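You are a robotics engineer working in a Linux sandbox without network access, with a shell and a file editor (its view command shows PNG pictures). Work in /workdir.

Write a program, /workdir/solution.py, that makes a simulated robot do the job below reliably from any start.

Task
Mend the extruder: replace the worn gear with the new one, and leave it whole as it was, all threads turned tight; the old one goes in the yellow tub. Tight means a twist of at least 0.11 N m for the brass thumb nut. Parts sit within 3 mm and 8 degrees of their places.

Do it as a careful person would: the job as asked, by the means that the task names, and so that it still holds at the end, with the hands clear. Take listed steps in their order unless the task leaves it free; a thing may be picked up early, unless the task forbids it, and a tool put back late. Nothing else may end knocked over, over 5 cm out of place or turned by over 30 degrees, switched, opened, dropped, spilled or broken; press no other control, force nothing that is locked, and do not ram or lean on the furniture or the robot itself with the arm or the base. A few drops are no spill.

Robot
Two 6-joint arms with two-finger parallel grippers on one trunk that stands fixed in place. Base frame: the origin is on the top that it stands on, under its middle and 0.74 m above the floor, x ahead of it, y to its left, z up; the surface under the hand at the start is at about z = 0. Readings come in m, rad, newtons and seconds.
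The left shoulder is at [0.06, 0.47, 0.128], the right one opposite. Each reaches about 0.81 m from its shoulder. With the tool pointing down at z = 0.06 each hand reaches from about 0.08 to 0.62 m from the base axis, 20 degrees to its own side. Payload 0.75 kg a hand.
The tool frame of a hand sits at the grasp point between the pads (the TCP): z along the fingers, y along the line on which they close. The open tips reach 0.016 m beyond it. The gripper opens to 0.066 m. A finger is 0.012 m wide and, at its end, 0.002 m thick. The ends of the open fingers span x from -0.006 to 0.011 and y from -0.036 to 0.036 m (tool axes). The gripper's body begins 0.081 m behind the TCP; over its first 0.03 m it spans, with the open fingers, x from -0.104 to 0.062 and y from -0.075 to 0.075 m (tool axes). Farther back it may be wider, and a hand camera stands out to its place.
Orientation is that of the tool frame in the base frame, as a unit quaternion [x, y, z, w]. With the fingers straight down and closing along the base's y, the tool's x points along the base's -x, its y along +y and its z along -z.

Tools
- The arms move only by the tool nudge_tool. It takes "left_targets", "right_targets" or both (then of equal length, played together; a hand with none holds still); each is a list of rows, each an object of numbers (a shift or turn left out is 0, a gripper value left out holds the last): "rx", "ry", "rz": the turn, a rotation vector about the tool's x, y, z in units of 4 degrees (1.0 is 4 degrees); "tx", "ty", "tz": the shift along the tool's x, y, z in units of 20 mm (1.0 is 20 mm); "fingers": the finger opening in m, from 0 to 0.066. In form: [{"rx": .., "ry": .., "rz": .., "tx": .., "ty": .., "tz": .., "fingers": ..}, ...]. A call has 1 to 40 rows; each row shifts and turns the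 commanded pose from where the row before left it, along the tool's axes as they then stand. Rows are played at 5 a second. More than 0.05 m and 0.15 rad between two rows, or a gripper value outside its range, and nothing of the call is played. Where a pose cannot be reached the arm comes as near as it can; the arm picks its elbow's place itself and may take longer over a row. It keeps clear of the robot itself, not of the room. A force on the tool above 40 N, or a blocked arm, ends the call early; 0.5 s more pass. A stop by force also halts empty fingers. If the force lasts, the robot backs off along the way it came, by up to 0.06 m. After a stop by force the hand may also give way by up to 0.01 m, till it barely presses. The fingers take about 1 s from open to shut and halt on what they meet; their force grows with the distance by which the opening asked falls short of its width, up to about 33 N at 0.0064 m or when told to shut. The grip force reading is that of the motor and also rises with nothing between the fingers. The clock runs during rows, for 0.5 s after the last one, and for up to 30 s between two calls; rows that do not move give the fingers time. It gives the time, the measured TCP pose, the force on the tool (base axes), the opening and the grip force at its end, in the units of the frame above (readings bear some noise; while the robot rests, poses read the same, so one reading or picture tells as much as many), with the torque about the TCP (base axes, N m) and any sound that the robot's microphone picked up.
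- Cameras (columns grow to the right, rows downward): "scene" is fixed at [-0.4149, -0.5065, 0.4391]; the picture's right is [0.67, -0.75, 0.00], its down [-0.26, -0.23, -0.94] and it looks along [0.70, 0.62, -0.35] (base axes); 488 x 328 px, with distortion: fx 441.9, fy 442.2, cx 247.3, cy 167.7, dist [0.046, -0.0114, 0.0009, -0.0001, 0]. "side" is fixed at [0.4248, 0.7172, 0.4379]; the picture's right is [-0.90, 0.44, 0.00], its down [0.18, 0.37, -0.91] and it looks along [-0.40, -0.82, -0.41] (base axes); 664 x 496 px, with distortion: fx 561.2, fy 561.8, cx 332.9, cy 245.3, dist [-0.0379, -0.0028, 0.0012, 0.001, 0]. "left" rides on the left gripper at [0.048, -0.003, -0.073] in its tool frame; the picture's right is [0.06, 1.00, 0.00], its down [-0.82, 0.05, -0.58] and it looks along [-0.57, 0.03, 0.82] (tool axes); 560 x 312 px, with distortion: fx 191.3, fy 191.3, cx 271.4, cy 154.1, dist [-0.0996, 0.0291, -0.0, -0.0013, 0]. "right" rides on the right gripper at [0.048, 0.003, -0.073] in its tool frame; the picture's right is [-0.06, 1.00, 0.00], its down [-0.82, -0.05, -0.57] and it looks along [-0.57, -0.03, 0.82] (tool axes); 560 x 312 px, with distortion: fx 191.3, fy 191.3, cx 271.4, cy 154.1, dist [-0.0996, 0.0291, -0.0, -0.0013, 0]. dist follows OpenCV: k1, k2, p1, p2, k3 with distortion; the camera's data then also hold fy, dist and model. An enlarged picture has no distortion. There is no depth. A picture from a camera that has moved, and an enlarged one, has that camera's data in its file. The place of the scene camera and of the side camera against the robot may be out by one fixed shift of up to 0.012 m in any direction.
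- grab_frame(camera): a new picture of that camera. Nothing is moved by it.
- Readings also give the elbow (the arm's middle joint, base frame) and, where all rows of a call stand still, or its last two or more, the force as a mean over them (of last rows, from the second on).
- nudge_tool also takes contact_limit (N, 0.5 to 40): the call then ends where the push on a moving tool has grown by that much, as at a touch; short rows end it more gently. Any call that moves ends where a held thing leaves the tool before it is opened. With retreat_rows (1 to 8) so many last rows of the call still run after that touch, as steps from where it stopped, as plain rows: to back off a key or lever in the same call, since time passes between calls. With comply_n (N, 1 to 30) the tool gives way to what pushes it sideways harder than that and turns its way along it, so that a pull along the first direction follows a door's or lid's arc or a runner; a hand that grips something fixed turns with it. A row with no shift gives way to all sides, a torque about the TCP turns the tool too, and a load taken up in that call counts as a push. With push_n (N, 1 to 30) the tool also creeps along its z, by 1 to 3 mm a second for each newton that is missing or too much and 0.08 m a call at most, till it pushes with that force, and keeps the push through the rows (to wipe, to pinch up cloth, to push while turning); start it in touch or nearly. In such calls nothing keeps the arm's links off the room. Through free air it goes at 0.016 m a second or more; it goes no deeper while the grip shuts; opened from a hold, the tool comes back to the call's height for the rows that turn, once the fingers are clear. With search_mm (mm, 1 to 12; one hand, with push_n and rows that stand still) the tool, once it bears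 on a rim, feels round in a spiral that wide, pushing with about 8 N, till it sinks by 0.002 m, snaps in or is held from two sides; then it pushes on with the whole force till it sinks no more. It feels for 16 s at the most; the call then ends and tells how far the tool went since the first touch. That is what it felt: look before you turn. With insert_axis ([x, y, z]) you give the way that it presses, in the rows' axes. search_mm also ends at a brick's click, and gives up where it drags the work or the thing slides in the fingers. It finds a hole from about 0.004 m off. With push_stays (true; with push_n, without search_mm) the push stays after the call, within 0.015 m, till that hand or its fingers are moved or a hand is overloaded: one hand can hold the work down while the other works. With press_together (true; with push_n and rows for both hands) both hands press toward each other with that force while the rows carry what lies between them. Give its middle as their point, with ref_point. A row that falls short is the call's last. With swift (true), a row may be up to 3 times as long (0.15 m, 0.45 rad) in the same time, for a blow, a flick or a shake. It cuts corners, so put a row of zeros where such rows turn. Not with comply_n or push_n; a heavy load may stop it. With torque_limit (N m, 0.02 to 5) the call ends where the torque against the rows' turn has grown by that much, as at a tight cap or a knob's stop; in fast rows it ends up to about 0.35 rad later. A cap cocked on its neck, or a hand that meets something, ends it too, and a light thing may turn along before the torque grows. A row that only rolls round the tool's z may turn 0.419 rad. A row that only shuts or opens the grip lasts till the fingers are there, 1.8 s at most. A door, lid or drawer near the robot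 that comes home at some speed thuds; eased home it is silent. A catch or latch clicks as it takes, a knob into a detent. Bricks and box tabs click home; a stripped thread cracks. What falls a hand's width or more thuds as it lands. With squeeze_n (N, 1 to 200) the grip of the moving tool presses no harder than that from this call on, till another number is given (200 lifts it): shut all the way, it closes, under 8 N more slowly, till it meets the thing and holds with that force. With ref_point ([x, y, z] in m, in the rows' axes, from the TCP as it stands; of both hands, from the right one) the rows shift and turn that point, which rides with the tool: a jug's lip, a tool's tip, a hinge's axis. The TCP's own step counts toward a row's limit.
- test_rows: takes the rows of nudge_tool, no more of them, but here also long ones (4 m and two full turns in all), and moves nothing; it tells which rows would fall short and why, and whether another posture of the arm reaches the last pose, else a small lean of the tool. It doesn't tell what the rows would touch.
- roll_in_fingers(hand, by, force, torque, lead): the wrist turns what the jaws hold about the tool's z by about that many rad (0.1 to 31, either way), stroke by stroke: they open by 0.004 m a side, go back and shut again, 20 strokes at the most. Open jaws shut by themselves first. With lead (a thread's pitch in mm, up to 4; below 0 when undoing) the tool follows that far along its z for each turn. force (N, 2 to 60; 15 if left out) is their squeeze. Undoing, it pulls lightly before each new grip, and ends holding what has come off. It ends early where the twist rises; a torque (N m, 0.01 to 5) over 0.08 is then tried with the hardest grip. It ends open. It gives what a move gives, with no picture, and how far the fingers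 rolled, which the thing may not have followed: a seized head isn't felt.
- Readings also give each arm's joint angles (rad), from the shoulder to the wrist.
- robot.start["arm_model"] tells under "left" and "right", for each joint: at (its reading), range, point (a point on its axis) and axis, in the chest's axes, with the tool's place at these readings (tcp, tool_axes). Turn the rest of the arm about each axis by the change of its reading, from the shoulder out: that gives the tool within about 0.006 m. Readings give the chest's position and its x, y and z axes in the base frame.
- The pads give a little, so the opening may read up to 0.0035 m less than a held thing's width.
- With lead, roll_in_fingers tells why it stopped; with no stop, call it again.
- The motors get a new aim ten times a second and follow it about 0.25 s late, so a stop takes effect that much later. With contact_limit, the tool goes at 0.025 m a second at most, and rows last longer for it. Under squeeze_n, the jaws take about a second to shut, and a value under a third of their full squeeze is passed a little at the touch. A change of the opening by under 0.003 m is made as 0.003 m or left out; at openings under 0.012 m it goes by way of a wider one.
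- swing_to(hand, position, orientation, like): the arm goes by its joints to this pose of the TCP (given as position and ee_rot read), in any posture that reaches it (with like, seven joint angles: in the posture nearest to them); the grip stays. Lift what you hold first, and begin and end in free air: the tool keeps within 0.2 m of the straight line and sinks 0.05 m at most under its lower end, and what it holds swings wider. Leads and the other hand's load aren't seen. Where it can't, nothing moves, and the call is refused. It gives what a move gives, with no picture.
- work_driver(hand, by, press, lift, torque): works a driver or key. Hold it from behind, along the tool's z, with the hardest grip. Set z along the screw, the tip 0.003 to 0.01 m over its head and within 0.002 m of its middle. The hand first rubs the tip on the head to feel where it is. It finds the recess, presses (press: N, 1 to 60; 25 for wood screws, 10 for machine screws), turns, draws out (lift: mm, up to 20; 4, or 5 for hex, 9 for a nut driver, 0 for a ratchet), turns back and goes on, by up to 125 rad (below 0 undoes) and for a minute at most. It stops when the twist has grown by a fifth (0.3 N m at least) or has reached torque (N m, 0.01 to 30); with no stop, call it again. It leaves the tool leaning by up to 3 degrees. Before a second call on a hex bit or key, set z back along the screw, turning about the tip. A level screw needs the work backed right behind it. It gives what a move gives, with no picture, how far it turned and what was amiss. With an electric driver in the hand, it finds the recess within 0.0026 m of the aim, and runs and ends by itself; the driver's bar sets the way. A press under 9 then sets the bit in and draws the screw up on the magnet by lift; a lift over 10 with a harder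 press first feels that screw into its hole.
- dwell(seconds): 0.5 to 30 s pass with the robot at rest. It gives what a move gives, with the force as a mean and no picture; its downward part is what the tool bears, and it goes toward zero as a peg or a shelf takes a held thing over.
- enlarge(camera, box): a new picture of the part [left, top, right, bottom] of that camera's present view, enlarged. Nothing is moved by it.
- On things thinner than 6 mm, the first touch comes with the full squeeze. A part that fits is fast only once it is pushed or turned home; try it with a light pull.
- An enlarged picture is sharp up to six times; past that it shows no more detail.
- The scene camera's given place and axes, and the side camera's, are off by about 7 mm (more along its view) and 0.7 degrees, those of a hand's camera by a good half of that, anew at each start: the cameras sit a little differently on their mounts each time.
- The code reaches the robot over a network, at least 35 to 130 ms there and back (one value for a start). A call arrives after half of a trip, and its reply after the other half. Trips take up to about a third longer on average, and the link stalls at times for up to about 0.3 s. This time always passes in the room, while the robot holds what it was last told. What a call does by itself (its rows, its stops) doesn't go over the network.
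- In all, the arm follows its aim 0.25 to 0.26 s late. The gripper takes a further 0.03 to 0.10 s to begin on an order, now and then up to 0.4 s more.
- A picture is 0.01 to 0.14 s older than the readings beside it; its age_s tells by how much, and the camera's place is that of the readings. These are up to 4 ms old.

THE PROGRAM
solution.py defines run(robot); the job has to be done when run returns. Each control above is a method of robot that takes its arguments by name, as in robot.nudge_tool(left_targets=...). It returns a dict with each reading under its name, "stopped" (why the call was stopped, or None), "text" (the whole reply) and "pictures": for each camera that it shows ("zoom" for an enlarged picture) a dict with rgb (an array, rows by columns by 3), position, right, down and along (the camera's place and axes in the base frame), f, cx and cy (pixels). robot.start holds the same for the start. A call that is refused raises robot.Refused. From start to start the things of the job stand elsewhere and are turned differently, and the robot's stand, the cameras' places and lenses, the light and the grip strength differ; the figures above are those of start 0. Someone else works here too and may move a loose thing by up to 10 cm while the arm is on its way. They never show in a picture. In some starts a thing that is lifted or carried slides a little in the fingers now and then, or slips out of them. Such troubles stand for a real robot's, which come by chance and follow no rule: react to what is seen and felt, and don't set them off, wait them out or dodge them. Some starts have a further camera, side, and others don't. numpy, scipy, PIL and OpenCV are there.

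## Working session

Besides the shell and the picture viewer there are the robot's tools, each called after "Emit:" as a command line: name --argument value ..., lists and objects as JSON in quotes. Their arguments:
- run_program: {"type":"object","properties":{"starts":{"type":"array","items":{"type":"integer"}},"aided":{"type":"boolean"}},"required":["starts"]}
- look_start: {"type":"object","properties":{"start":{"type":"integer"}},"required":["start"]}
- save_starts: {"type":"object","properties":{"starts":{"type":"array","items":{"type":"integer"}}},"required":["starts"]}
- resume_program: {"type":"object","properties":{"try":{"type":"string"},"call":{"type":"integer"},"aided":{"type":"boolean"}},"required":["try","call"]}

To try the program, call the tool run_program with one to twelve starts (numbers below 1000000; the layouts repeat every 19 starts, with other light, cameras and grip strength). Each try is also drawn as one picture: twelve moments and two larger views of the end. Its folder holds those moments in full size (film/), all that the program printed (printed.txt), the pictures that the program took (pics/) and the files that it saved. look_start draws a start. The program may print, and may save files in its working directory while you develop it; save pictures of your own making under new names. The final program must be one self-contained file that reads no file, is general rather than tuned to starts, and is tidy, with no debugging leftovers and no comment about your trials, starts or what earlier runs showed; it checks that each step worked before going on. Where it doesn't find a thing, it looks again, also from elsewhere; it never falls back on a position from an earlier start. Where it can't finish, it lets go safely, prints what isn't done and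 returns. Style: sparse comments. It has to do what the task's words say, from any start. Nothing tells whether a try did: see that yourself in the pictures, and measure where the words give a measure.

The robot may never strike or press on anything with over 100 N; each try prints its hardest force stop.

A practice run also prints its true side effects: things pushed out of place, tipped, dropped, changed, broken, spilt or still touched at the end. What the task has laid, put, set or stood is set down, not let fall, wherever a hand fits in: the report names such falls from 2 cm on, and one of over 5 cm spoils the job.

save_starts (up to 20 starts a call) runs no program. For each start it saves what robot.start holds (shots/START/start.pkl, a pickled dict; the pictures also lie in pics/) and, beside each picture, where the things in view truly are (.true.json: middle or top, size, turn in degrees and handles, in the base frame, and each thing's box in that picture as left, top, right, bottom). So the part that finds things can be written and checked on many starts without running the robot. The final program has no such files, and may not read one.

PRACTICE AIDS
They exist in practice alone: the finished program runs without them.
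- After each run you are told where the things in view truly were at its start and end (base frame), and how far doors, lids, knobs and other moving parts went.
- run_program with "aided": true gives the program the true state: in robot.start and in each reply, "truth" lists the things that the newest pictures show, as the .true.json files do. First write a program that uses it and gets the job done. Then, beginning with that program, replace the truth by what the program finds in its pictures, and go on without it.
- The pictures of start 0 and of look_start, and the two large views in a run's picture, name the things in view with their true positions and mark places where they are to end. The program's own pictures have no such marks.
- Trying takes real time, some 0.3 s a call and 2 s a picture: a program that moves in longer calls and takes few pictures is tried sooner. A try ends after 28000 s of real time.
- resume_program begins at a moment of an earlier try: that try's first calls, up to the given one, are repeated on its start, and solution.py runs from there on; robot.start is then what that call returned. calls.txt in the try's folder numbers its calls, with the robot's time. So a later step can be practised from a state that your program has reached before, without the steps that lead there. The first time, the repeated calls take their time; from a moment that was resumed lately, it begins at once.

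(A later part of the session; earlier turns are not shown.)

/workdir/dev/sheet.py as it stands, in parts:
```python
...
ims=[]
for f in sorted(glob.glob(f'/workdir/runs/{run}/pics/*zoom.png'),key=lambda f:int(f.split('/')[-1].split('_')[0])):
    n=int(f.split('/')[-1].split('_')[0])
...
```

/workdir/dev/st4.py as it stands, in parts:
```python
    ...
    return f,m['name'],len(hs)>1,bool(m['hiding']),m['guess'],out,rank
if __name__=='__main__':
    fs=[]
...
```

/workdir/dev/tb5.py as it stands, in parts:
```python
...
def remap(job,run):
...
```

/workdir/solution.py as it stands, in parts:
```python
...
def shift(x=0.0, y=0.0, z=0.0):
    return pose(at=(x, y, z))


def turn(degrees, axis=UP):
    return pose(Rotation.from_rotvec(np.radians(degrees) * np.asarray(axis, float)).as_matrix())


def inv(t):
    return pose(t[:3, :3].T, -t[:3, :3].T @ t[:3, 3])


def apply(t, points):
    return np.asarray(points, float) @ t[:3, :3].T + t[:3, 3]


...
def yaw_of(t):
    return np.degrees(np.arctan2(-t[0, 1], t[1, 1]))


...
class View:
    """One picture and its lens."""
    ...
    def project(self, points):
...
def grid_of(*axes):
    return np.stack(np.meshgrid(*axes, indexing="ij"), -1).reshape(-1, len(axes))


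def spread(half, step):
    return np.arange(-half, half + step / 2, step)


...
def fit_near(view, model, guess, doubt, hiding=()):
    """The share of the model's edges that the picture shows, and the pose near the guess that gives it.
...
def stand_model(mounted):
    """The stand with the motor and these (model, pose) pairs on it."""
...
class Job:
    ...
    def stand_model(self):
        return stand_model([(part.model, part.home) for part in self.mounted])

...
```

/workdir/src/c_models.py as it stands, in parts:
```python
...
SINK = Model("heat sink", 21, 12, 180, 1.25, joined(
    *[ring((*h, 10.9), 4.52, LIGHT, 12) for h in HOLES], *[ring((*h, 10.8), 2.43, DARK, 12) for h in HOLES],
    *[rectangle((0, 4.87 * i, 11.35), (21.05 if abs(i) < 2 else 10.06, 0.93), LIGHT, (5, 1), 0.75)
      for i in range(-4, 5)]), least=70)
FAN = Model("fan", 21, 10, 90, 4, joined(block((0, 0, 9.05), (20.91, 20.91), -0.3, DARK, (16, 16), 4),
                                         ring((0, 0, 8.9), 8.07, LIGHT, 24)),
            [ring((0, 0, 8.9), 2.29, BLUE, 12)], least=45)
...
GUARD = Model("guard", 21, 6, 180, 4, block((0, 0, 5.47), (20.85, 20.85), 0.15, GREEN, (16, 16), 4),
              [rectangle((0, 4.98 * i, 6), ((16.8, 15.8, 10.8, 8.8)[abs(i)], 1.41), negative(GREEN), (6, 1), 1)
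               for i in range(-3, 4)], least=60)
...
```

View /workdir/pics/m.png

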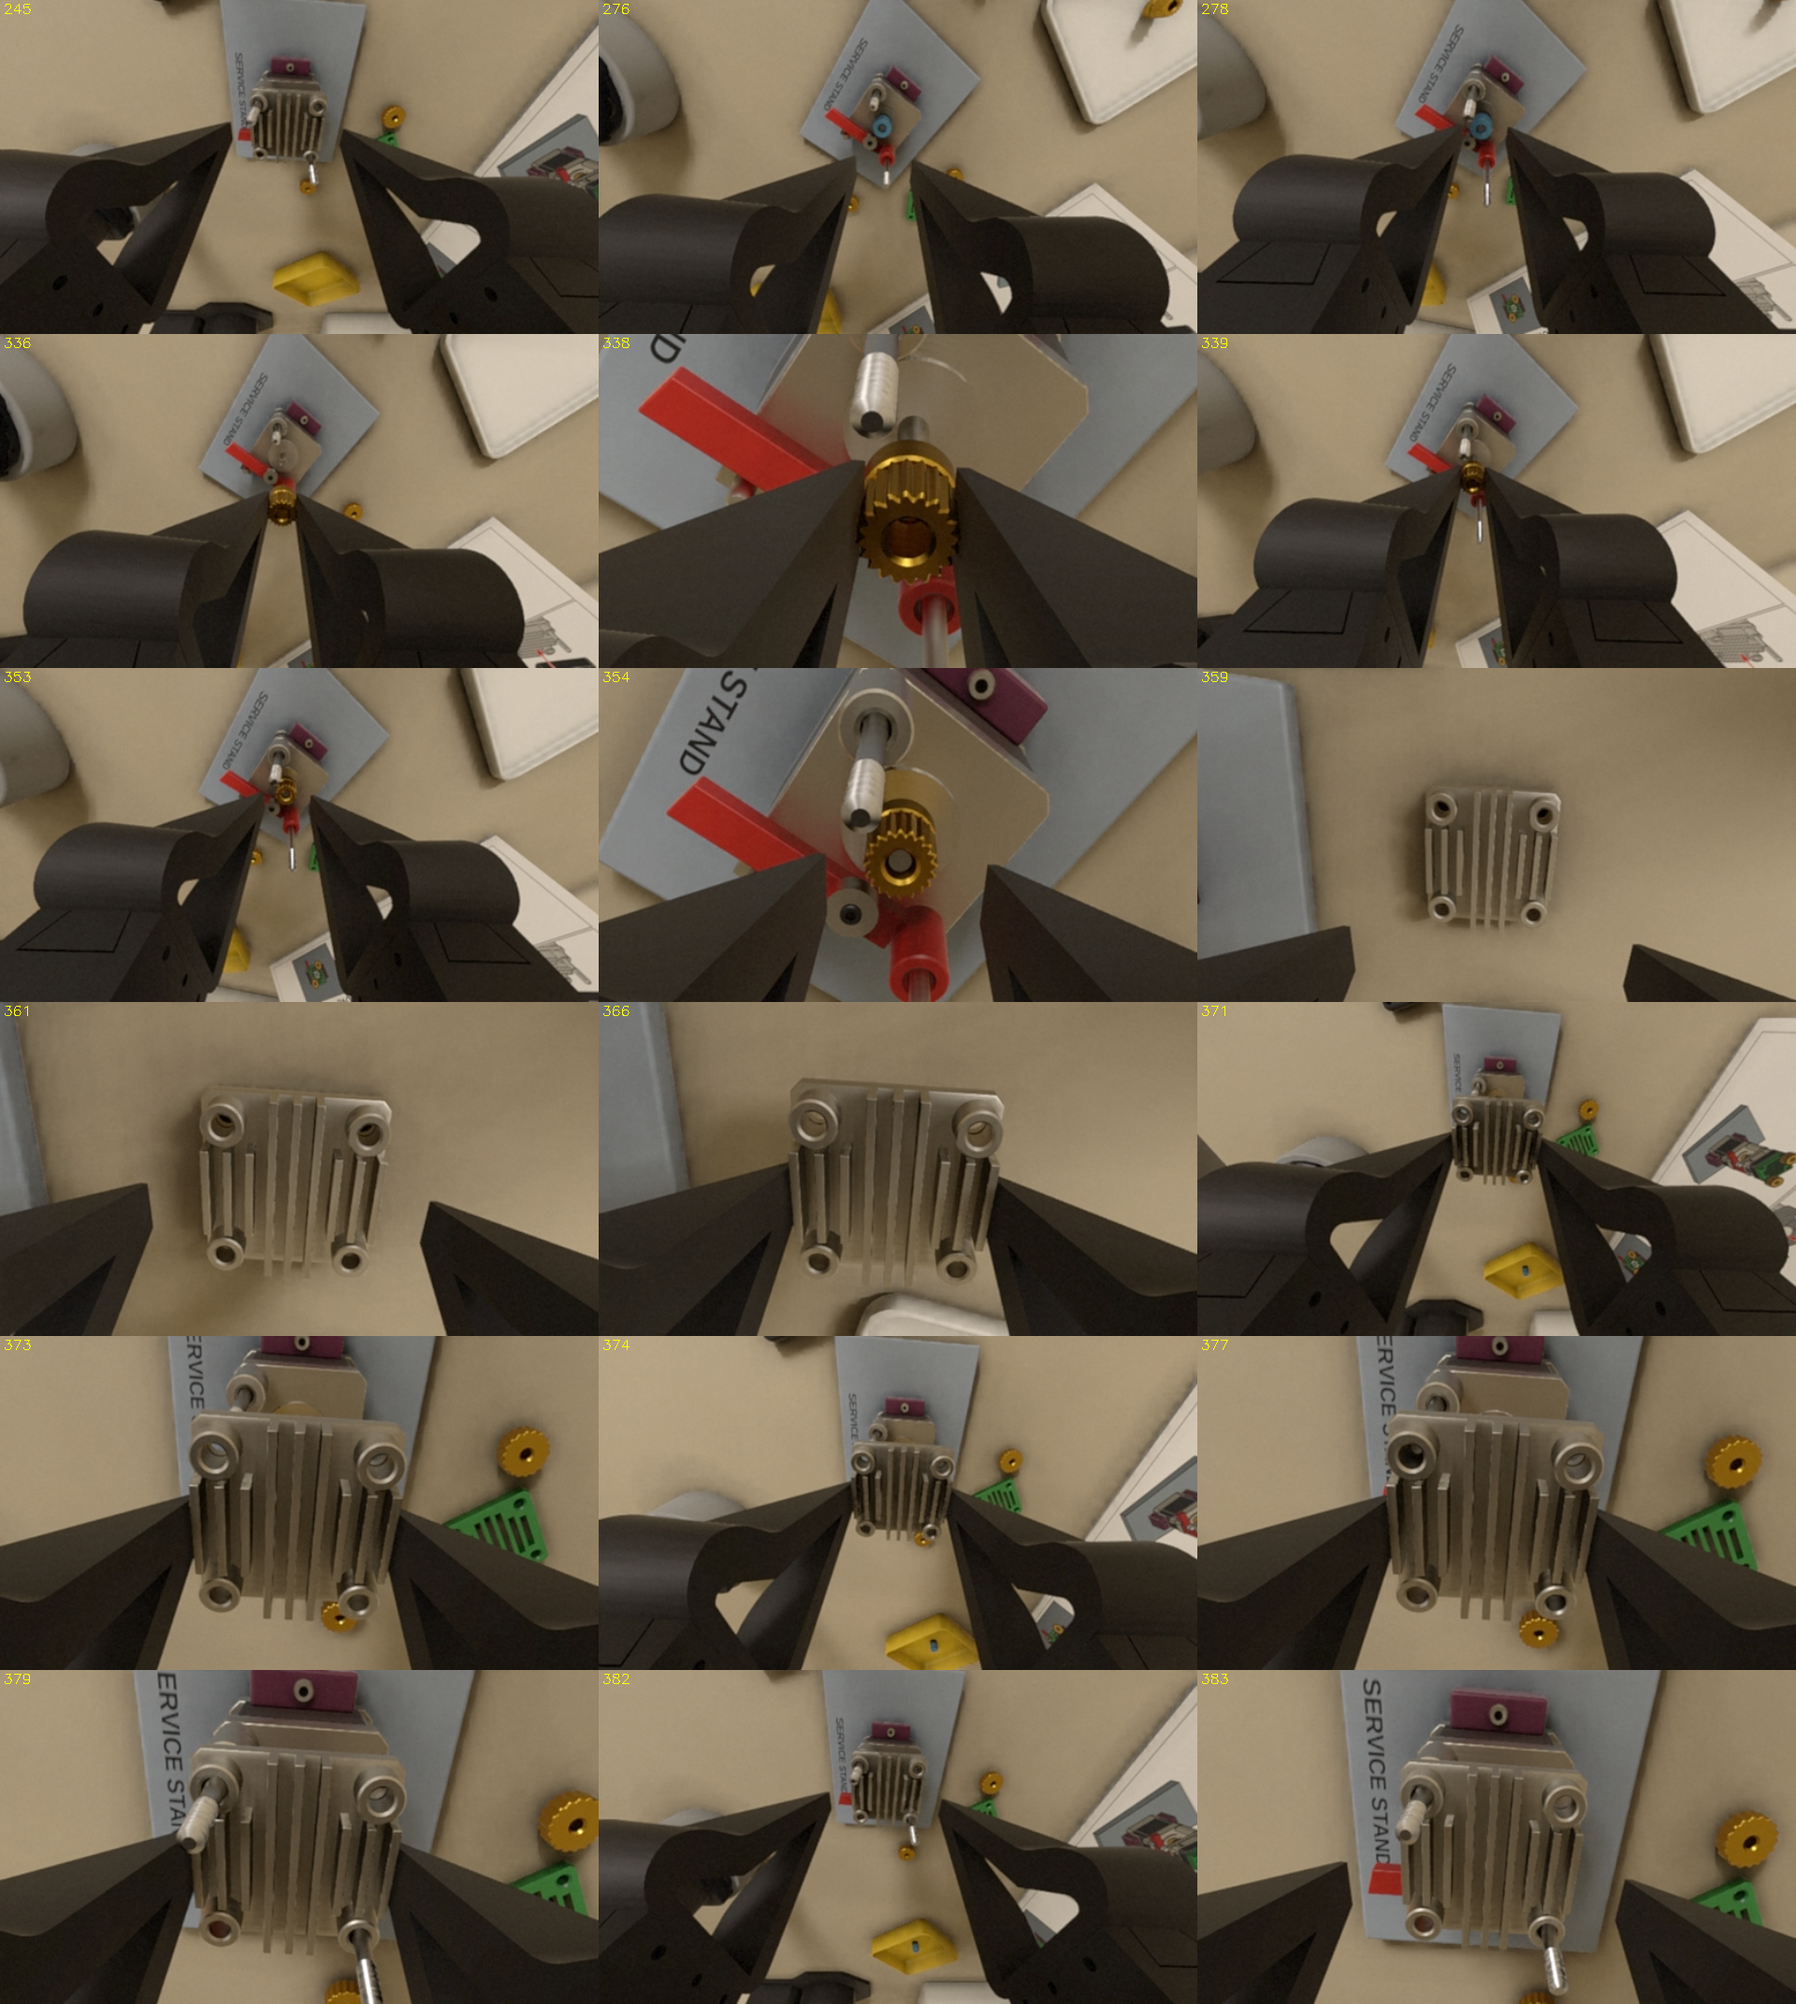

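```bash
cd /workdir && sed -n 20,366p solution.py; cat runs/046_start162/pics/354_zoom.json; cat dev/rematch.py | head -40
```

```text
# ---------------------------------------------------------------- geometry

def pose(rot=np.eye(3), at=(0, 0, 0)):
    t = np.eye(4)
    t[:3, :3], t[:3, 3] = rot, at
    return t


def shift(x=0.0, y=0.0, z=0.0):
    return pose(at=(x, y, z))


def turn(degrees, axis=UP):
    return pose(Rotation.from_rotvec(np.radians(degrees) * np.asarray(axis, float)).as_matrix())


def inv(t):
    return pose(t[:3, :3].T, -t[:3, :3].T @ t[:3, 3])


def apply(t, points):
    return np.asarray(points, float) @ t[:3, :3].T + t[:3, 3]


def from_vec(v):
    return pose(cv2.Rodrigues(np.array(v[3:], float))[0], v[:3])


def to_vec(t):
    return np.r_[t[:3, 3], Rotation.from_matrix(t[:3, :3]).as_rotvec()]


def unit(v):
    v = np.asarray(v, float)
    return v / (np.linalg.norm(v, axis=-1, keepdims=True) + 1e-12)


def wrap(degrees, period=360.0):
    return (degrees + period / 2) % period - period / 2


def yaw_of(t):
    return np.degrees(np.arctan2(-t[0, 1], t[1, 1]))


def tilt_of(t):
    return np.degrees(np.arccos(np.clip(t[2, 2], -1, 1)))


def upright(t):
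    return shift(*t[:3, 3]) @ turn(yaw_of(t))


def nearest_turn(t, yaw, period):
    """Of the poses that look alike, one every period, the one nearest to that yaw."""
    off = yaw - yaw_of(t)
    return t @ turn(off - wrap(off, period) if period else off)


def apart(a, b):
    return np.linalg.norm(a[:2, 3] - b[:2, 3])


def gaps_to(boxes, points, steep=1.0):
    """How far the points are from the boxes (pose, low corner, high corner); heights count `steep` times."""
    gaps = np.inf
    for t, low, high in boxes:
        p = apply(inv(t), points)
        gaps = np.minimum(gaps, (np.maximum(low - p, p - high) * (1, 1, steep)).max(-1))
    return gaps


FLIP = turn(180, ACROSS)


def downward(at, yaw):
    """The tool pointing down, its camera looking towards the heading yaw."""
    return shift(*at) @ turn(yaw) @ FLIP


# ---------------------------------------------------------------- edge fitting

# Colour weights under which the inner side of an edge is the brighter one.
GREEN, BLUE, RED, BRASS = (-1, 1, 0), (-1.5, 0, 1.5), (1.2, -1.2, 0), (0.55, 0, -1)
GOLD, SLATE = (0.13, 0.9, -1.4), (-1.35, 0, 1.7)
DARK, LIGHT, EITHER = (-0.25, -0.25, -0.25), (0.25, 0.25, 0.25), (0, 0, 0)
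NEAR, FAR, GRAZING = 1, -1, 2


class View:
    """One picture and its lens."""

    def __init__(self, picture):
        self.rgb = picture["rgb"]
        self.smooth = cv2.GaussianBlur(self.rgb.astype(np.float32), (0, 0), 0.7)
        self.f = picture["f"]
        self.centre = np.array([picture["cx"], picture["cy"]])
        self.dist = picture.get("dist")
        axes = np.array([picture["right"], picture["down"], picture["along"]]).T
        self.pose = pose(Rotation.from_matrix(axes).as_matrix(), 1000 * np.array(picture["position"]))

    def project(self, points):
        x = points[..., :2] / np.maximum(points[..., 2:], 1e-3)
        if self.dist is not None:
            k1, k2, p1, p2 = self.dist[:4]
            a, b = x[..., :1], x[..., 1:]
            r2 = np.minimum(a * a + b * b, 4)
            x = x * (1 + k1 * r2 + k2 * r2 * r2) + np.concatenate(
                [2 * p1 * a * b + p2 * (r2 + 2 * a * a), p1 * (r2 + 2 * b * b) + 2 * p2 * a * b], -1)
        return np.clip(x * self.f + self.centre, -2e4, 2e4)

    def inside(self, pixels, margin=3):
        size = np.array(self.rgb.shape[1::-1])
        return ((pixels >= margin) & (pixels < size - 1 - margin)).all(-1)

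    def sample(self, pixels):
        m = pixels.astype(np.float32)
        return cv2.remap(self.smooth, m[..., 0], m[..., 1], cv2.INTER_LINEAR, borderMode=cv2.BORDER_REPLICATE)


def edge(points, outward, tangents, colour, facing=0):
    """Rows of point, tangent, outward direction, colour weights and facing.

    With a facing, a point counts only while its outward side is turned that way to the camera."""
    n = len(points)
    return np.c_[points, np.broadcast_to(tangents, (n, 3)), np.broadcast_to(outward, (n, 3)),
                 np.broadcast_to(colour, (n, 3)), np.full(n, facing)]


def line(a, b, outward, colour, count, facing=0):
    a, b = np.array(a, float), np.array(b, float)
    return edge(a + np.outer((np.arange(count) + 0.5) / count, b - a), outward, unit(b - a), colour, facing)


def rectangle(centre, half, colour, counts, cut=0.0, facing=0):
    (w, h), sides = half, []
    for s in (1, -1):
        sides.append(line((cut - w, s * h, 0), (w - cut, s * h, 0), (0, s, 0), colour, counts[0], facing))
        sides.append(line((s * w, cut - h, 0), (s * w, h - cut, 0), (s, 0, 0), colour, counts[1], facing))
    return moved(np.vstack(sides), shift(*centre))


def ring(centre, radius, colour, count, facing=0):
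    a = (np.arange(count) + 0.5) * 2 * np.pi / count
    out = np.c_[np.cos(a), np.sin(a), 0 * a]
    return edge(np.array(centre) + radius * out, out, np.cross(UP, out), colour, facing)


def block(centre, half, bottom, colour, counts, cut):
    """The outline of a block: its top edges, and its bottom edges where a side shows."""
    return np.vstack([rectangle(centre, half, colour, counts, cut, FAR),
                      rectangle((*centre[:2], bottom), half, colour, counts, cut, NEAR)])


def pillar(centre, radius, heights, colour):
    """The two sides of an upright cylinder's outline."""
    edges = np.vstack([ring((*centre, z), radius, colour, 16, GRAZING) for z in heights])
    edges[:, 3:6] = UP
    return edges


def negative(colour):
    return tuple(-c for c in colour)


def moved(edges, t):
    out = edges.copy()
    out[:, :3] = apply(t, edges[:, :3])
    out[:, 3:6], out[:, 6:9] = edges[:, 3:6] @ t[:3, :3].T, edges[:, 6:9] @ t[:3, :3].T
    return out


def behind(points, eye, boxes):
    """Which points the boxes hide from the eye."""
    hidden = np.zeros(len(points), bool)
    for t, low, high in boxes:
        p = apply(inv(t), points)
        d = apply(inv(t), eye) - p
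        d[np.abs(d) < 1e-9] = 1e-9
        a, b = (np.array(low) - p) / d, (np.array(high) - p) / d
        near, far = np.minimum(a, b).max(1), np.maximum(a, b).min(1)
        hidden |= (far > np.maximum(near, 0.003)) & (near < 1)
    return hidden


def faces(edges, towards):
    turned = (unit(towards[..., :2]) * edges[:, 6:8]).sum(-1)
    return np.where(edges[:, 12] == GRAZING, np.abs(turned) < 0.195, edges[:, 12] * turned >= 0)


def visible(view, t, edges, boxes=(), mask=None):
    points, eye = edges[:, :3], inv(t)[:3, 3]
    seen = apply(t, points)
    pixels = view.project(seen)
    ok = view.inside(pixels) & (seen[:, 2] > 5) & faces(edges, eye - points) & ~behind(points, eye, boxes)
    if mask is not None:
        u, v = pixels[ok].round().astype(int).T
        ok[ok] = mask[v, u] == 0
    return ok


def contrast(inner, outer, weights):
    step = inner - outer
    return np.where(weights.any(-1), (step * weights).sum(-1), 0.25 * np.abs(step).sum(-1))


def find_edges(view, t, edges, reach):
    """Searches across each edge point; gives the normals, the places found and their weights."""
    points = edges[:, :3]
    pixels = view.project(apply(t, points))
    along = unit(view.project(apply(t, points + 0.1 * edges[:, 3:6])) - pixels)
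    normal = along[:, ::-1] * (-1, 1)
    outward = view.project(apply(t, points + 0.1 * edges[:, 6:9])) - pixels
    normal *= np.where((normal * outward).sum(1) < 0, -1, 1)[:, None]
    steps = np.arange(-reach - 2, reach + 2.01, 0.5)
    across = pixels[:, None] + steps[None, :, None] * normal[:, None]
    colours = sum(view.sample(across + a * along[:, None]) for a in (-1.5, 0, 1.5)) / 3
    colours /= colours.max(2).mean(1)[:, None, None] + 20
    drop, steps = contrast(colours[:, :-4], colours[:, 4:], edges[:, None, 9:12]), steps[2:-2]
    peaks = np.where((drop[:, 1:-1] >= drop[:, :-2]) & (drop[:, 1:-1] >= drop[:, 2:]), drop[:, 1:-1], 0)
    i = 1 + (peaks * np.exp(-0.5 * (steps[1:-1] / reach) ** 2)).argmax(1)
    rows = np.arange(len(i))
    a, b, c = drop[rows, i - 1], drop[rows, i], drop[rows, i + 1]
    offset = steps[i] + 0.5 * np.clip(0.5 * (a - c) / np.minimum(a - 2 * b + c, -1e-6), -1, 1)
    strength = peaks[rows, i - 1]
    return normal, pixels + normal * offset[:, None], np.clip(strength / 0.12, 0, 1) * (strength > 0.03)


def pixel_jacobian(view, t, points, normal):
    base = view.project(apply(t, points))
    slope = np.stack([((view.project(apply(t, points + 0.01 * e)) - base) * normal).sum(1) / 0.01
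                      for e in np.eye(3)], 1)
    return base, np.c_[slope, np.cross(points, slope)]


class Fit:
    """Fits a model's pose in the camera to (view, edges, mask) sets that share that camera.

    The prior gives the spread of the guess, in mm and degrees about the model's origin;
    rough is how far a knurled outline departs from the model's."""

    def __init__(self, sets, guess, reaches, prior, boxes=(), rough=0.0, start=None):
        t = guess if start is None else start
        slack = rough * sets[0][0].f / guess[2, 3]
        stiffness = np.diag(1 / np.r_[prior[:3], np.radians(prior[3:])] ** 2)
        self.pose, self.share, self.count = guess, 0.0, 0
        for reach in reaches:
            found = []
            for view, edges, mask in sets:
                edges = edges[visible(view, t, edges, boxes, mask)]
                if len(edges):
                    found.append((view, edges, *find_edges(view, t, edges, reach + round(slack))))
            if not found:
                return
            for step in range(4):
                scale = max(0.7, reach / 2 * 0.7 ** step) + 2 * slack
                matrix = stiffness * scale ** 2
                vector = -matrix @ to_vec(inv(guess) @ t)
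                good = []
                for view, edges, normal, target, weight in found:
                    pixels, jacobian = pixel_jacobian(view, t, edges[:, :3], normal)
                    miss = ((target - pixels) * normal).sum(1)
                    w = weight / (1 + (miss / scale) ** 2) ** 2
                    matrix += jacobian.T @ (jacobian * w[:, None])
                    vector += jacobian.T @ (w * miss)
                    good.append((weight > 0) & (np.abs(miss) < 1.5 + slack))
                t = t @ from_vec(np.linalg.solve(matrix, vector))
        good = np.concatenate(good)
        self.pose, self.share, self.count = t, good.mean(), good.sum()


def grid_of(*axes):
    return np.stack(np.meshgrid(*axes, indexing="ij"), -1).reshape(-1, len(axes))


def spread(half, step):
    return np.arange(-half, half + step / 2, step)


def edge_scores(view, t, edges, shifts, gap, mask):
    """How well the edges lie on the picture under each of the shifts (model axes), from 0 to 1."""
    scores = []
    for some in np.array_split(shifts, len(shifts) // 2000 + 1):
        points = edges[None, :, :3] + some[:, None]
        inner = view.project(apply(t, points - gap * edges[:, 6:9]))
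        outer = view.project(apply(t, points + gap * edges[:, 6:9]))
        a, b = view.sample(inner), view.sample(outer)
        score = np.clip(4 * contrast(a, b, edges[:, 9:12]) / ((a.max(2) + b.max(2)) / 2 + 20), -0.4, 1)
        due = faces(edges, inv(t)[:3, 3] - points)
        seen = due & view.inside(inner) & view.inside(outer)
        if mask is not None:
            middle = ((inner + outer) / 2).astype(np.float32)
            seen &= cv2.remap(mask, middle[..., 0], middle[..., 1], cv2.INTER_NEAREST) == 0
        scores.append((score * seen).sum(1) / np.maximum(due.sum(1), 1))
    return np.concatenate(scores)


def search(view, guess, edges, radius, step, yaws, count=1):
    """The likeliest poses within the radius of the guess, as (score, pose), the best first."""
    edges = edges[::len(edges) // 160 + 1]
    spacing = max(25, np.abs(edges[:, :2]).max())
    shifts = grid_of(spread(radius, step), spread(radius, step), [0])
    t = inv(view.pose) @ guess
    scores = np.array([edge_scores(view, t, moved(edges, turn(yaw)), shifts, 0.75 * step, view.mask) for yaw in yaws])
    best, found = scores.max(0), []
    for _ in range(count):
        i = best.argmax()
        found.append((best[i], guess @ shift(*shifts[i]) @ turn(yaws[scores[:, i].argmax()])))
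        best[np.linalg.norm(shifts - shifts[i], axis=1) < spacing] = -1
    return found


def fit_near(view, model, guess, doubt, hiding=()):
    """The share of the model's edges that the picture shows, and the pose near the guess that gives it.

    The doubt is that of the guess: across, up, tilt and yaw. Hiding lists boxes in the room that stand before it."""
    across, up, tilt, yaw = doubt
    boxes = model.boxes + [(inv(guess) @ t, low, high) for t, low, high in hiding]
    outline = model.outline[~behind(model.outline[:, :3], (inv(guess) @ view.pose)[:3, 3], boxes)]
    if len(outline) < 10:
        return 0.0, guess
    step = np.clip(across / 8, 0.75, model.step)
    yaws = spread(min(yaw, model.period / 2), 4) if model.period and yaw >= 4 else [0]
    t = inv(view.pose) @ search(view, guess, outline, across, step, yaws)[0][1]
    prior = (across, across, up, tilt, tilt, yaw if model.period else 0.01)
    reach = np.clip((step + 0.3 * up + 0.01 * tilt * model.height) * view.f / t[2, 3], 5, 16)
    fit = Fit([(view, model.outline, view.mask)], t, np.round(np.geomspace(reach, 4, 4)), prior, boxes, model.rough)
    # A shadow's edge can mislead the outline, so the guess itself is refined too.
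    fit = max((Fit([(view, model.edges, view.mask)], t, (4, 3, 3), prior, boxes, model.rough, start)
               for start in (fit.pose, inv(view.pose) @ guess)), key=lambda fit: fit.count)
    return fit.share * (fit.count > model.least), view.pose @ fit.pose


def match(view, model, guess, doubt, hiding=(), heights=(0,)):
    """The model's pose in the picture, or None; the guess is tried at each of the heights above it."""
    fits = [fit_near(view, model, shift(z=z) @ guess, doubt, hiding) for z in heights]
    share, seen = fits[np.argmax([share - 0.012 * abs(z) for (share, _), z in zip(fits, heights)])]
    return seen if share > 0.65 else None


def is_plain(view, model, t):
    """Whether the middle of the model's top is all of one tone in the picture."""
    points = apply(inv(view.pose) @ t, grid_of(spread(12, 1), spread(12, 1), [model.height]))
    tones = view.sample(view.project(points)[None]).sum(-1)
    return np.ptp(np.percentile(tones, (5, 95))) < 0.3 * np.median(view.smooth.sum(-1))


{"position": [0.1844, 0.1406, 0.1676], "right": [0.857, 0.5136, -0.0429], "down": [0.4407, -0.6871, 0.5777], "along": [0.2672, -0.514, -0.8152], "f": 624.3, "cx": 296.4, "cy": 307.4, "age_s": 0.031}# rematch.py name globs...: re-runs match for saved pictures with the current models
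exec(open('/workdir/dev/util.py').read())
name=sys.argv[1]; M={m.name[:4].strip():m for m in (NUT,SINK,FAN,GUARD,WORN,NEW,TUB,DISH)}[name]
_F=Fit.__init__; last={}
def fi(s,*a,**k): _F(s,*a,**k); last['f']=s
Fit.__init__=fi
for g in sys.argv[2:]:
    for f in sorted(glob.glob('/workdir/runs/%s/m*_%s.pkl'%(g,name))):
        m=pickle.load(open(f,'rb')); d=rload(os.path.dirname(f)+'/p'+os.path.basename(f)[1:4]+'.pkl'); last['f']=None
        r=match(d['v'],M,m['guess'],m['doubt'],m['hiding']); F=last['f']
        if F is not None and (F.share<float(os.environ.get('SH',0.9)) or not m['ok']): print(f[14:],m['ok'],r is not None,'%.2f %d'%(F.share,F.count),(d['v'].pose@F.pose)[:3,3]-m['got'][:3,3], 'held' if d.get('load') else '')
```

```bash
cd /workdir && cat > dev/lv.py <<'E'
import sys,json,glob,cv2,numpy as np
sys.path.insert(0,'/workdir')
from solution import *
def load(f):
    d=json.load(open(f[:-4]+'.json')); d['rgb']=cv2.imread(f)[...,::-1].copy(); v=View(d); v.mask=np.zeros(v.rgb.shape[:2],np.uint8); return v
def rect(v,t,z,half=50,s=6):
    g=grid_of(spread(half,1/s),spread(half,1/s),[z]); n=int(round(len(g)**.5))
    px=v.project(apply(inv(v.pose)@t,g)).reshape(n,n,2).astype(np.float32)
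    im=cv2.remap(v.rgb,px[...,0],px[...,1],cv2.INTER_CUBIC)
    return im
if __name__=='__main__':
    run=sys.argv[1]; x,y,yaw=map(float,sys.argv[2:5]); z=float(sys.argv[5]); ims=[]
    for n in sys.argv[6:]:
        v=load(f'/workdir/runs/{run}/pics/{int(n):03d}_zoom.png')
        m=stand_model([]); t=shift(x,y)@turn(yaw)
        sh,t=fit_near(v,m,t,(24,10,4,12)); sh,t=fit_near(v,m,t,(5,3,2,3))
        print(n,round(sh,2),t[:3,3].round(1),round(yaw_of(t),1),v.rgb.shape)
        im=rect(v,t,z)[...,::-1].copy(); im=(255*(im/255.)**.75).astype(np.uint8)
        for k in range(0,601,60): im[k,::4]=255; im[::4,k]=255
        cv2.putText(im,str(n),(3,14),0,.5,(0,255,255)); ims.append(im)
    while len(ims)%3: ims.append(ims[0]*0)
    cv2.imwrite('/workdir/pics/m.png',np.vstack([np.hstack(ims[i:i+3]) for i in range(0,len(ims),3)]))
E
python3 dev/lv.py 046_start162 207 98 -94 58 245 276 278 336 339 353 354 382 383
```

```text
245 0.77 [197.4  95.3  -1.9] -95.7 (312, 560, 3)
276 0.85 [196.   92.4  -1.5] -96.2 (312, 560, 3)
278 0.74 [199.1  94.9  -2. ] -95.7 (312, 560, 3)
336 0.74 [196.   93.2  -2. ] -96.1 (312, 560, 3)
339 0.7 [198.7  94.9  -1.5] -95.6 (312, 560, 3)
353 0.73 [199.1  95.2  -1.5] -95.7 (312, 560, 3)
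354 0.61 [199.4  95.1  -1.7] -95.6 (312, 560, 3)
382 0.75 [197.3  95.3  -1.8] -95.7 (312, 560, 3)
383 0.69 [197.6  95.3  -2. ] -95.7 (312, 560, 3)
```

View /workdir/pics/m.png

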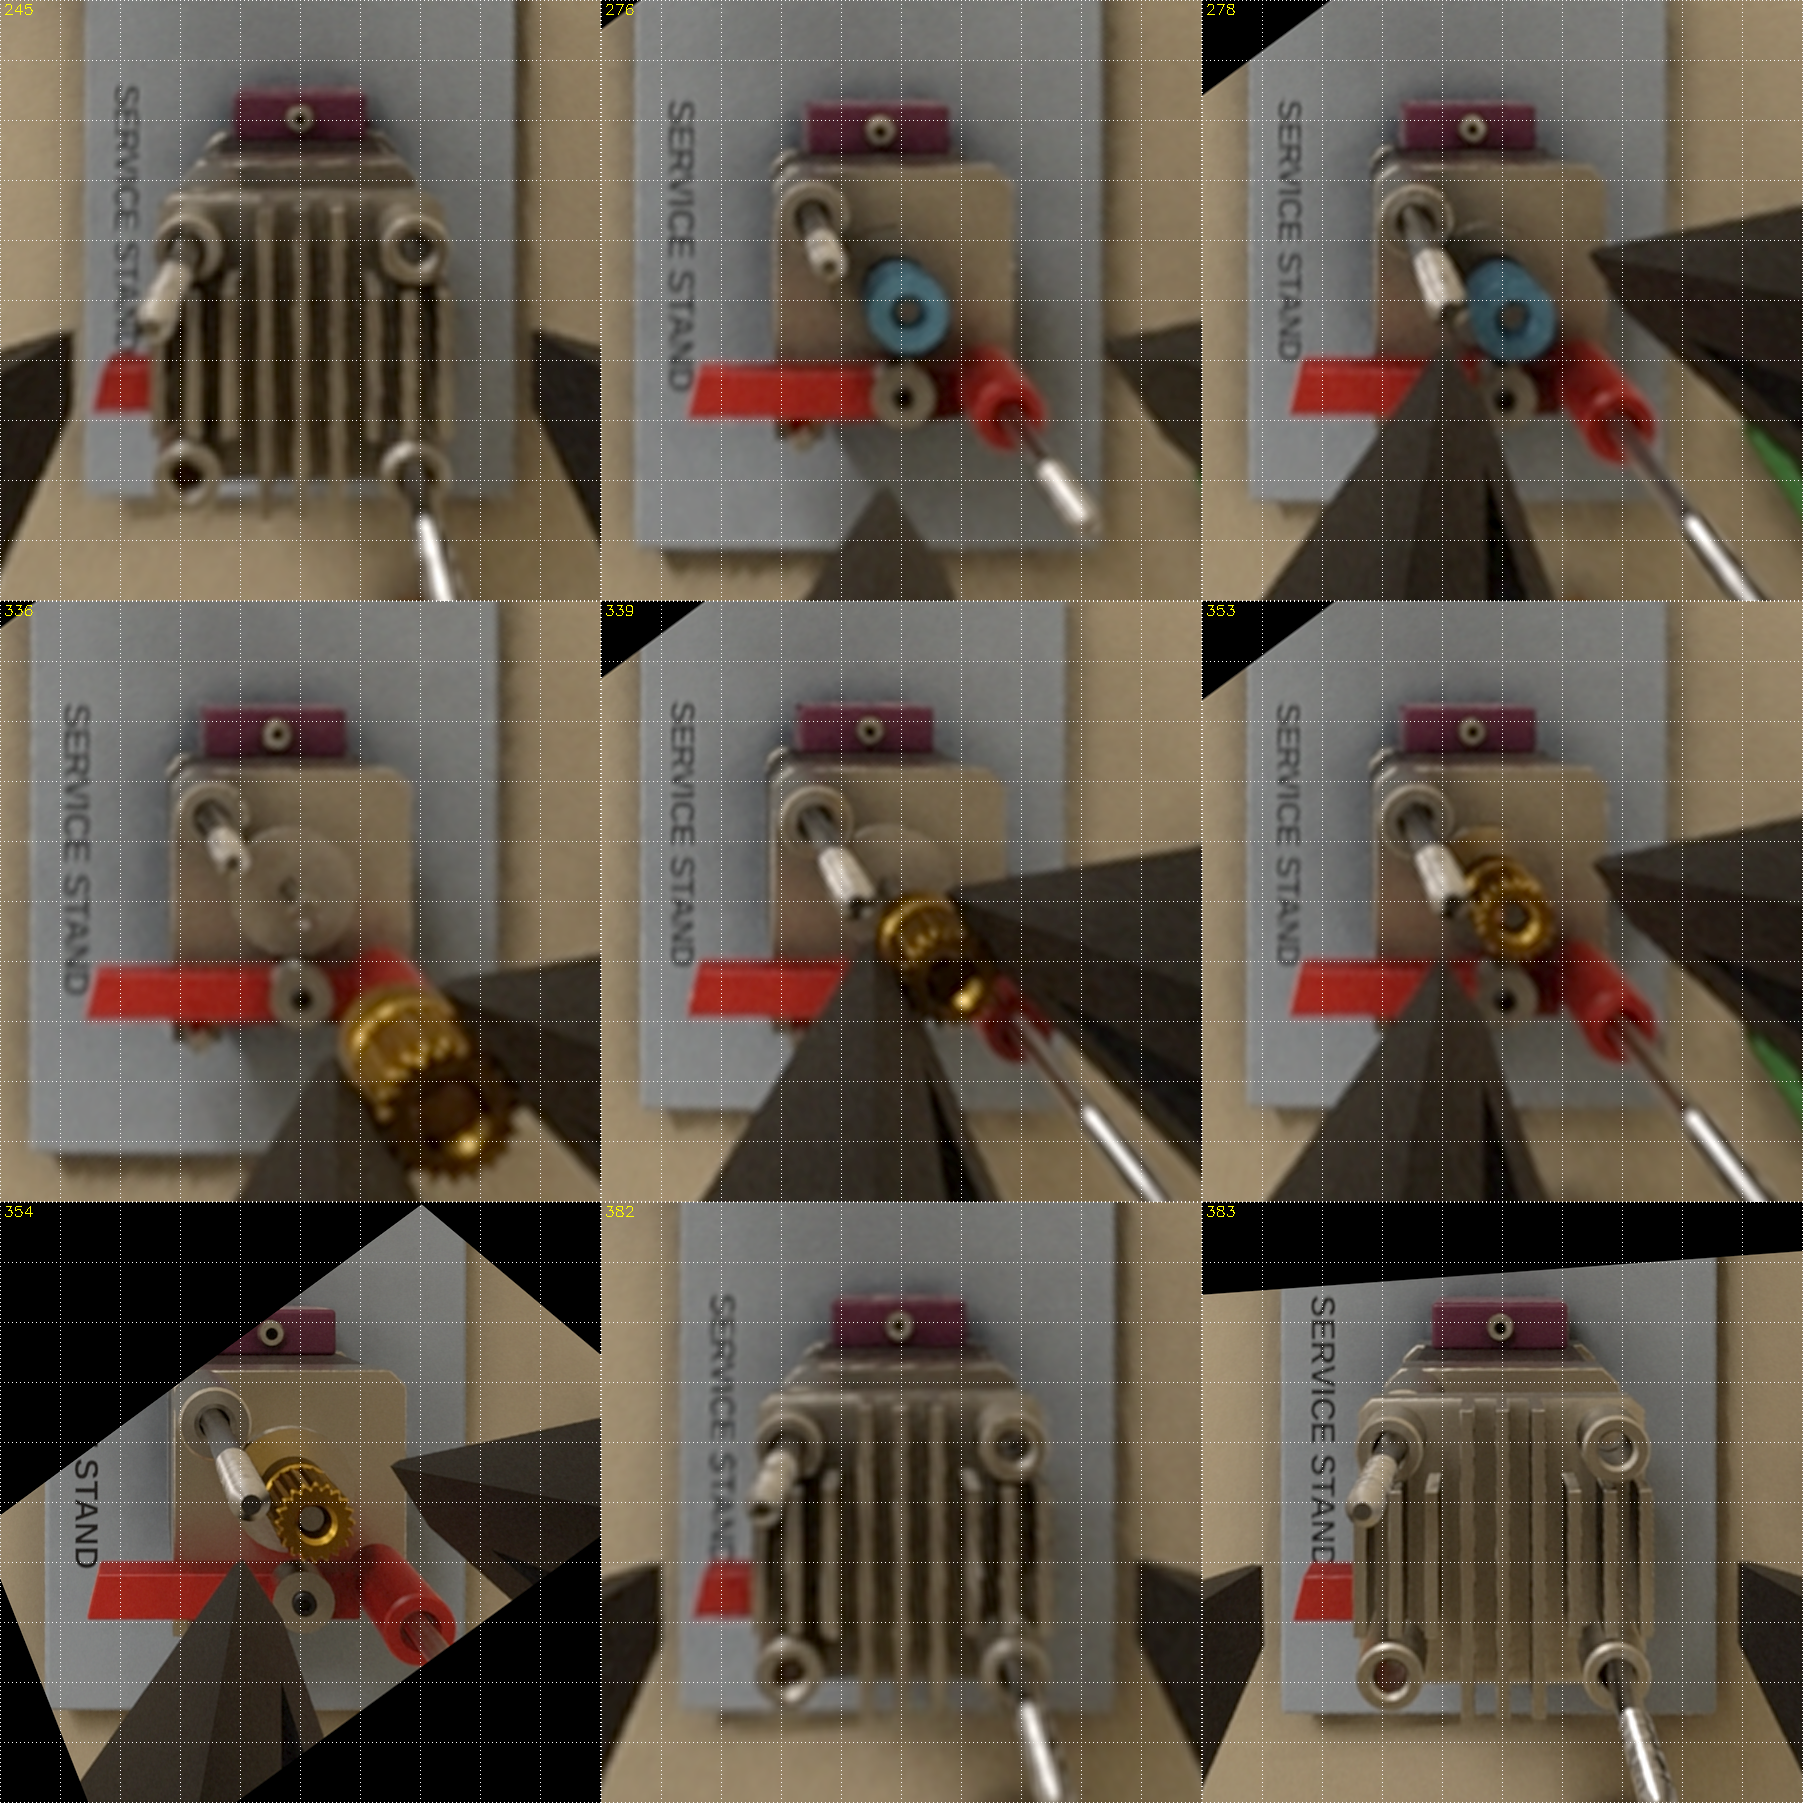

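```bash
cd /workdir && cat > dev/lv2.py <<'E'
import sys; sys.path.insert(0,'/workdir/dev')
from lv import *
run=sys.argv[1]; x,y,yaw=map(float,sys.argv[2:5]); lo,hi=int(sys.argv[5]),int(sys.argv[6]); ims=[]
t0=shift(x,y)@turn(yaw)
for f in sorted(glob.glob(f'/workdir/runs/{run}/pics/*zoom.png')):
    n=int(f.split('/')[-1].split('_')[0])
    if not lo<=n<=hi: continue
    v=load(f)
    if v.f>420: continue
    best=None
    for k in range(4):
        m=stand_model([(SINK,shift(z=70)),(FAN,shift(z=82)),(GUARD,shift(z=92))][:k])
        sh,t=fit_near(v,m,t0,(24,10,4,12))
        if best is None or sh>best[0]: best=(sh,t,m)
    sh,t=fit_near(v,best[2],best[1],(5,3,2,3))
    if sh<.4: continue
    print(n,round(sh,2),t[:3,3].round(1),round(yaw_of(t),1))
    im=rect(v,t,58,50,3)[...,::-1].copy(); im=(255*(im/255.)**.75).astype(np.uint8)
    for k in range(0,301,30): im[k,::4]=255; im[::4,k]=255
    cv2.putText(im,str(n),(3,14),0,.5,(0,255,255)); ims.append(im)
while len(ims)%6: ims.append(ims[0]*0)
cv2.imwrite('/workdir/pics/m.png',np.vstack([np.hstack(ims[i:i+6]) for i in range(0,len(ims),6)]))
E
python3 dev/lv2.py 046_start162 200 96 -95 380 700
```

```text
382 0.87 [197.3  95.2  -2. ] -95.8
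399 0.63 [194.8  93.7  -1.2] -96.2
402 0.61 [195.9  94.7  -1.5] -96.0
410 0.98 [196.6  94.8  -2.4] -95.9
428 0.81 [194.7  94.3  -1.8] -96.2
431 0.89 [196.   94.7  -2.3] -96.1
442 1.0 [195.9  94.5  -2. ] -95.9
459 0.97 [195.6  94.9  -2.1] -96.2
462 0.9 [196.4  95.7  -2. ] -96.1
468 0.89 [196.7  88.   -1.2] -97.5
471 0.9 [197.7  88.7  -2.3] -97.3
479 0.94 [197.1  88.4  -1.7] -97.4
483 0.92 [196.8  88.2  -1.7] -97.5
485 0.77 [201.5  90.5  -2.5] -97.6
487 0.71 [202.1  91.6  -2.2] -97.6
495 0.72 [202.3  91.9  -2.3] -97.4
501 0.72 [202.8  91.9  -2.1] -97.4
510 0.74 [202.5  91.9  -1.9] -97.2
516 0.74 [202.8  91.9  -2.3] -97.4
522 0.74 [202.6  91.9  -2.4] -97.3
536 0.75 [202.8  92.   -2.2] -97.2
569 0.81 [197.3  91.2  -2.1] -97.3
587 0.68 [194.8  87.1  -1.3] -97.3
590 0.64 [195.9  87.4  -1.4] -97.2
600 0.79 [195.4  87.3  -2. ] -97.3
604 0.79 [194.9  87.1  -1.9] -97.4
606 0.8 [199.5  89.6  -2.5] -97.1
609 0.81 [200.5  89.6  -2.3] -97.1
616 0.78 [200.8  90.1  -2.9] -97.1
622 0.79 [200.8  90.1  -3. ] -97.0
629 0.62 [200.8  89.6  -2.8] -97.0
637 0.78 [201.   90.2  -2.9] -96.9
643 0.81 [200.8  89.9  -2.9] -97.0
656 0.61 [201.4  90.6  -2.1] -96.9
687 0.81 [195.5  88.7  -1.9] -97.3
```

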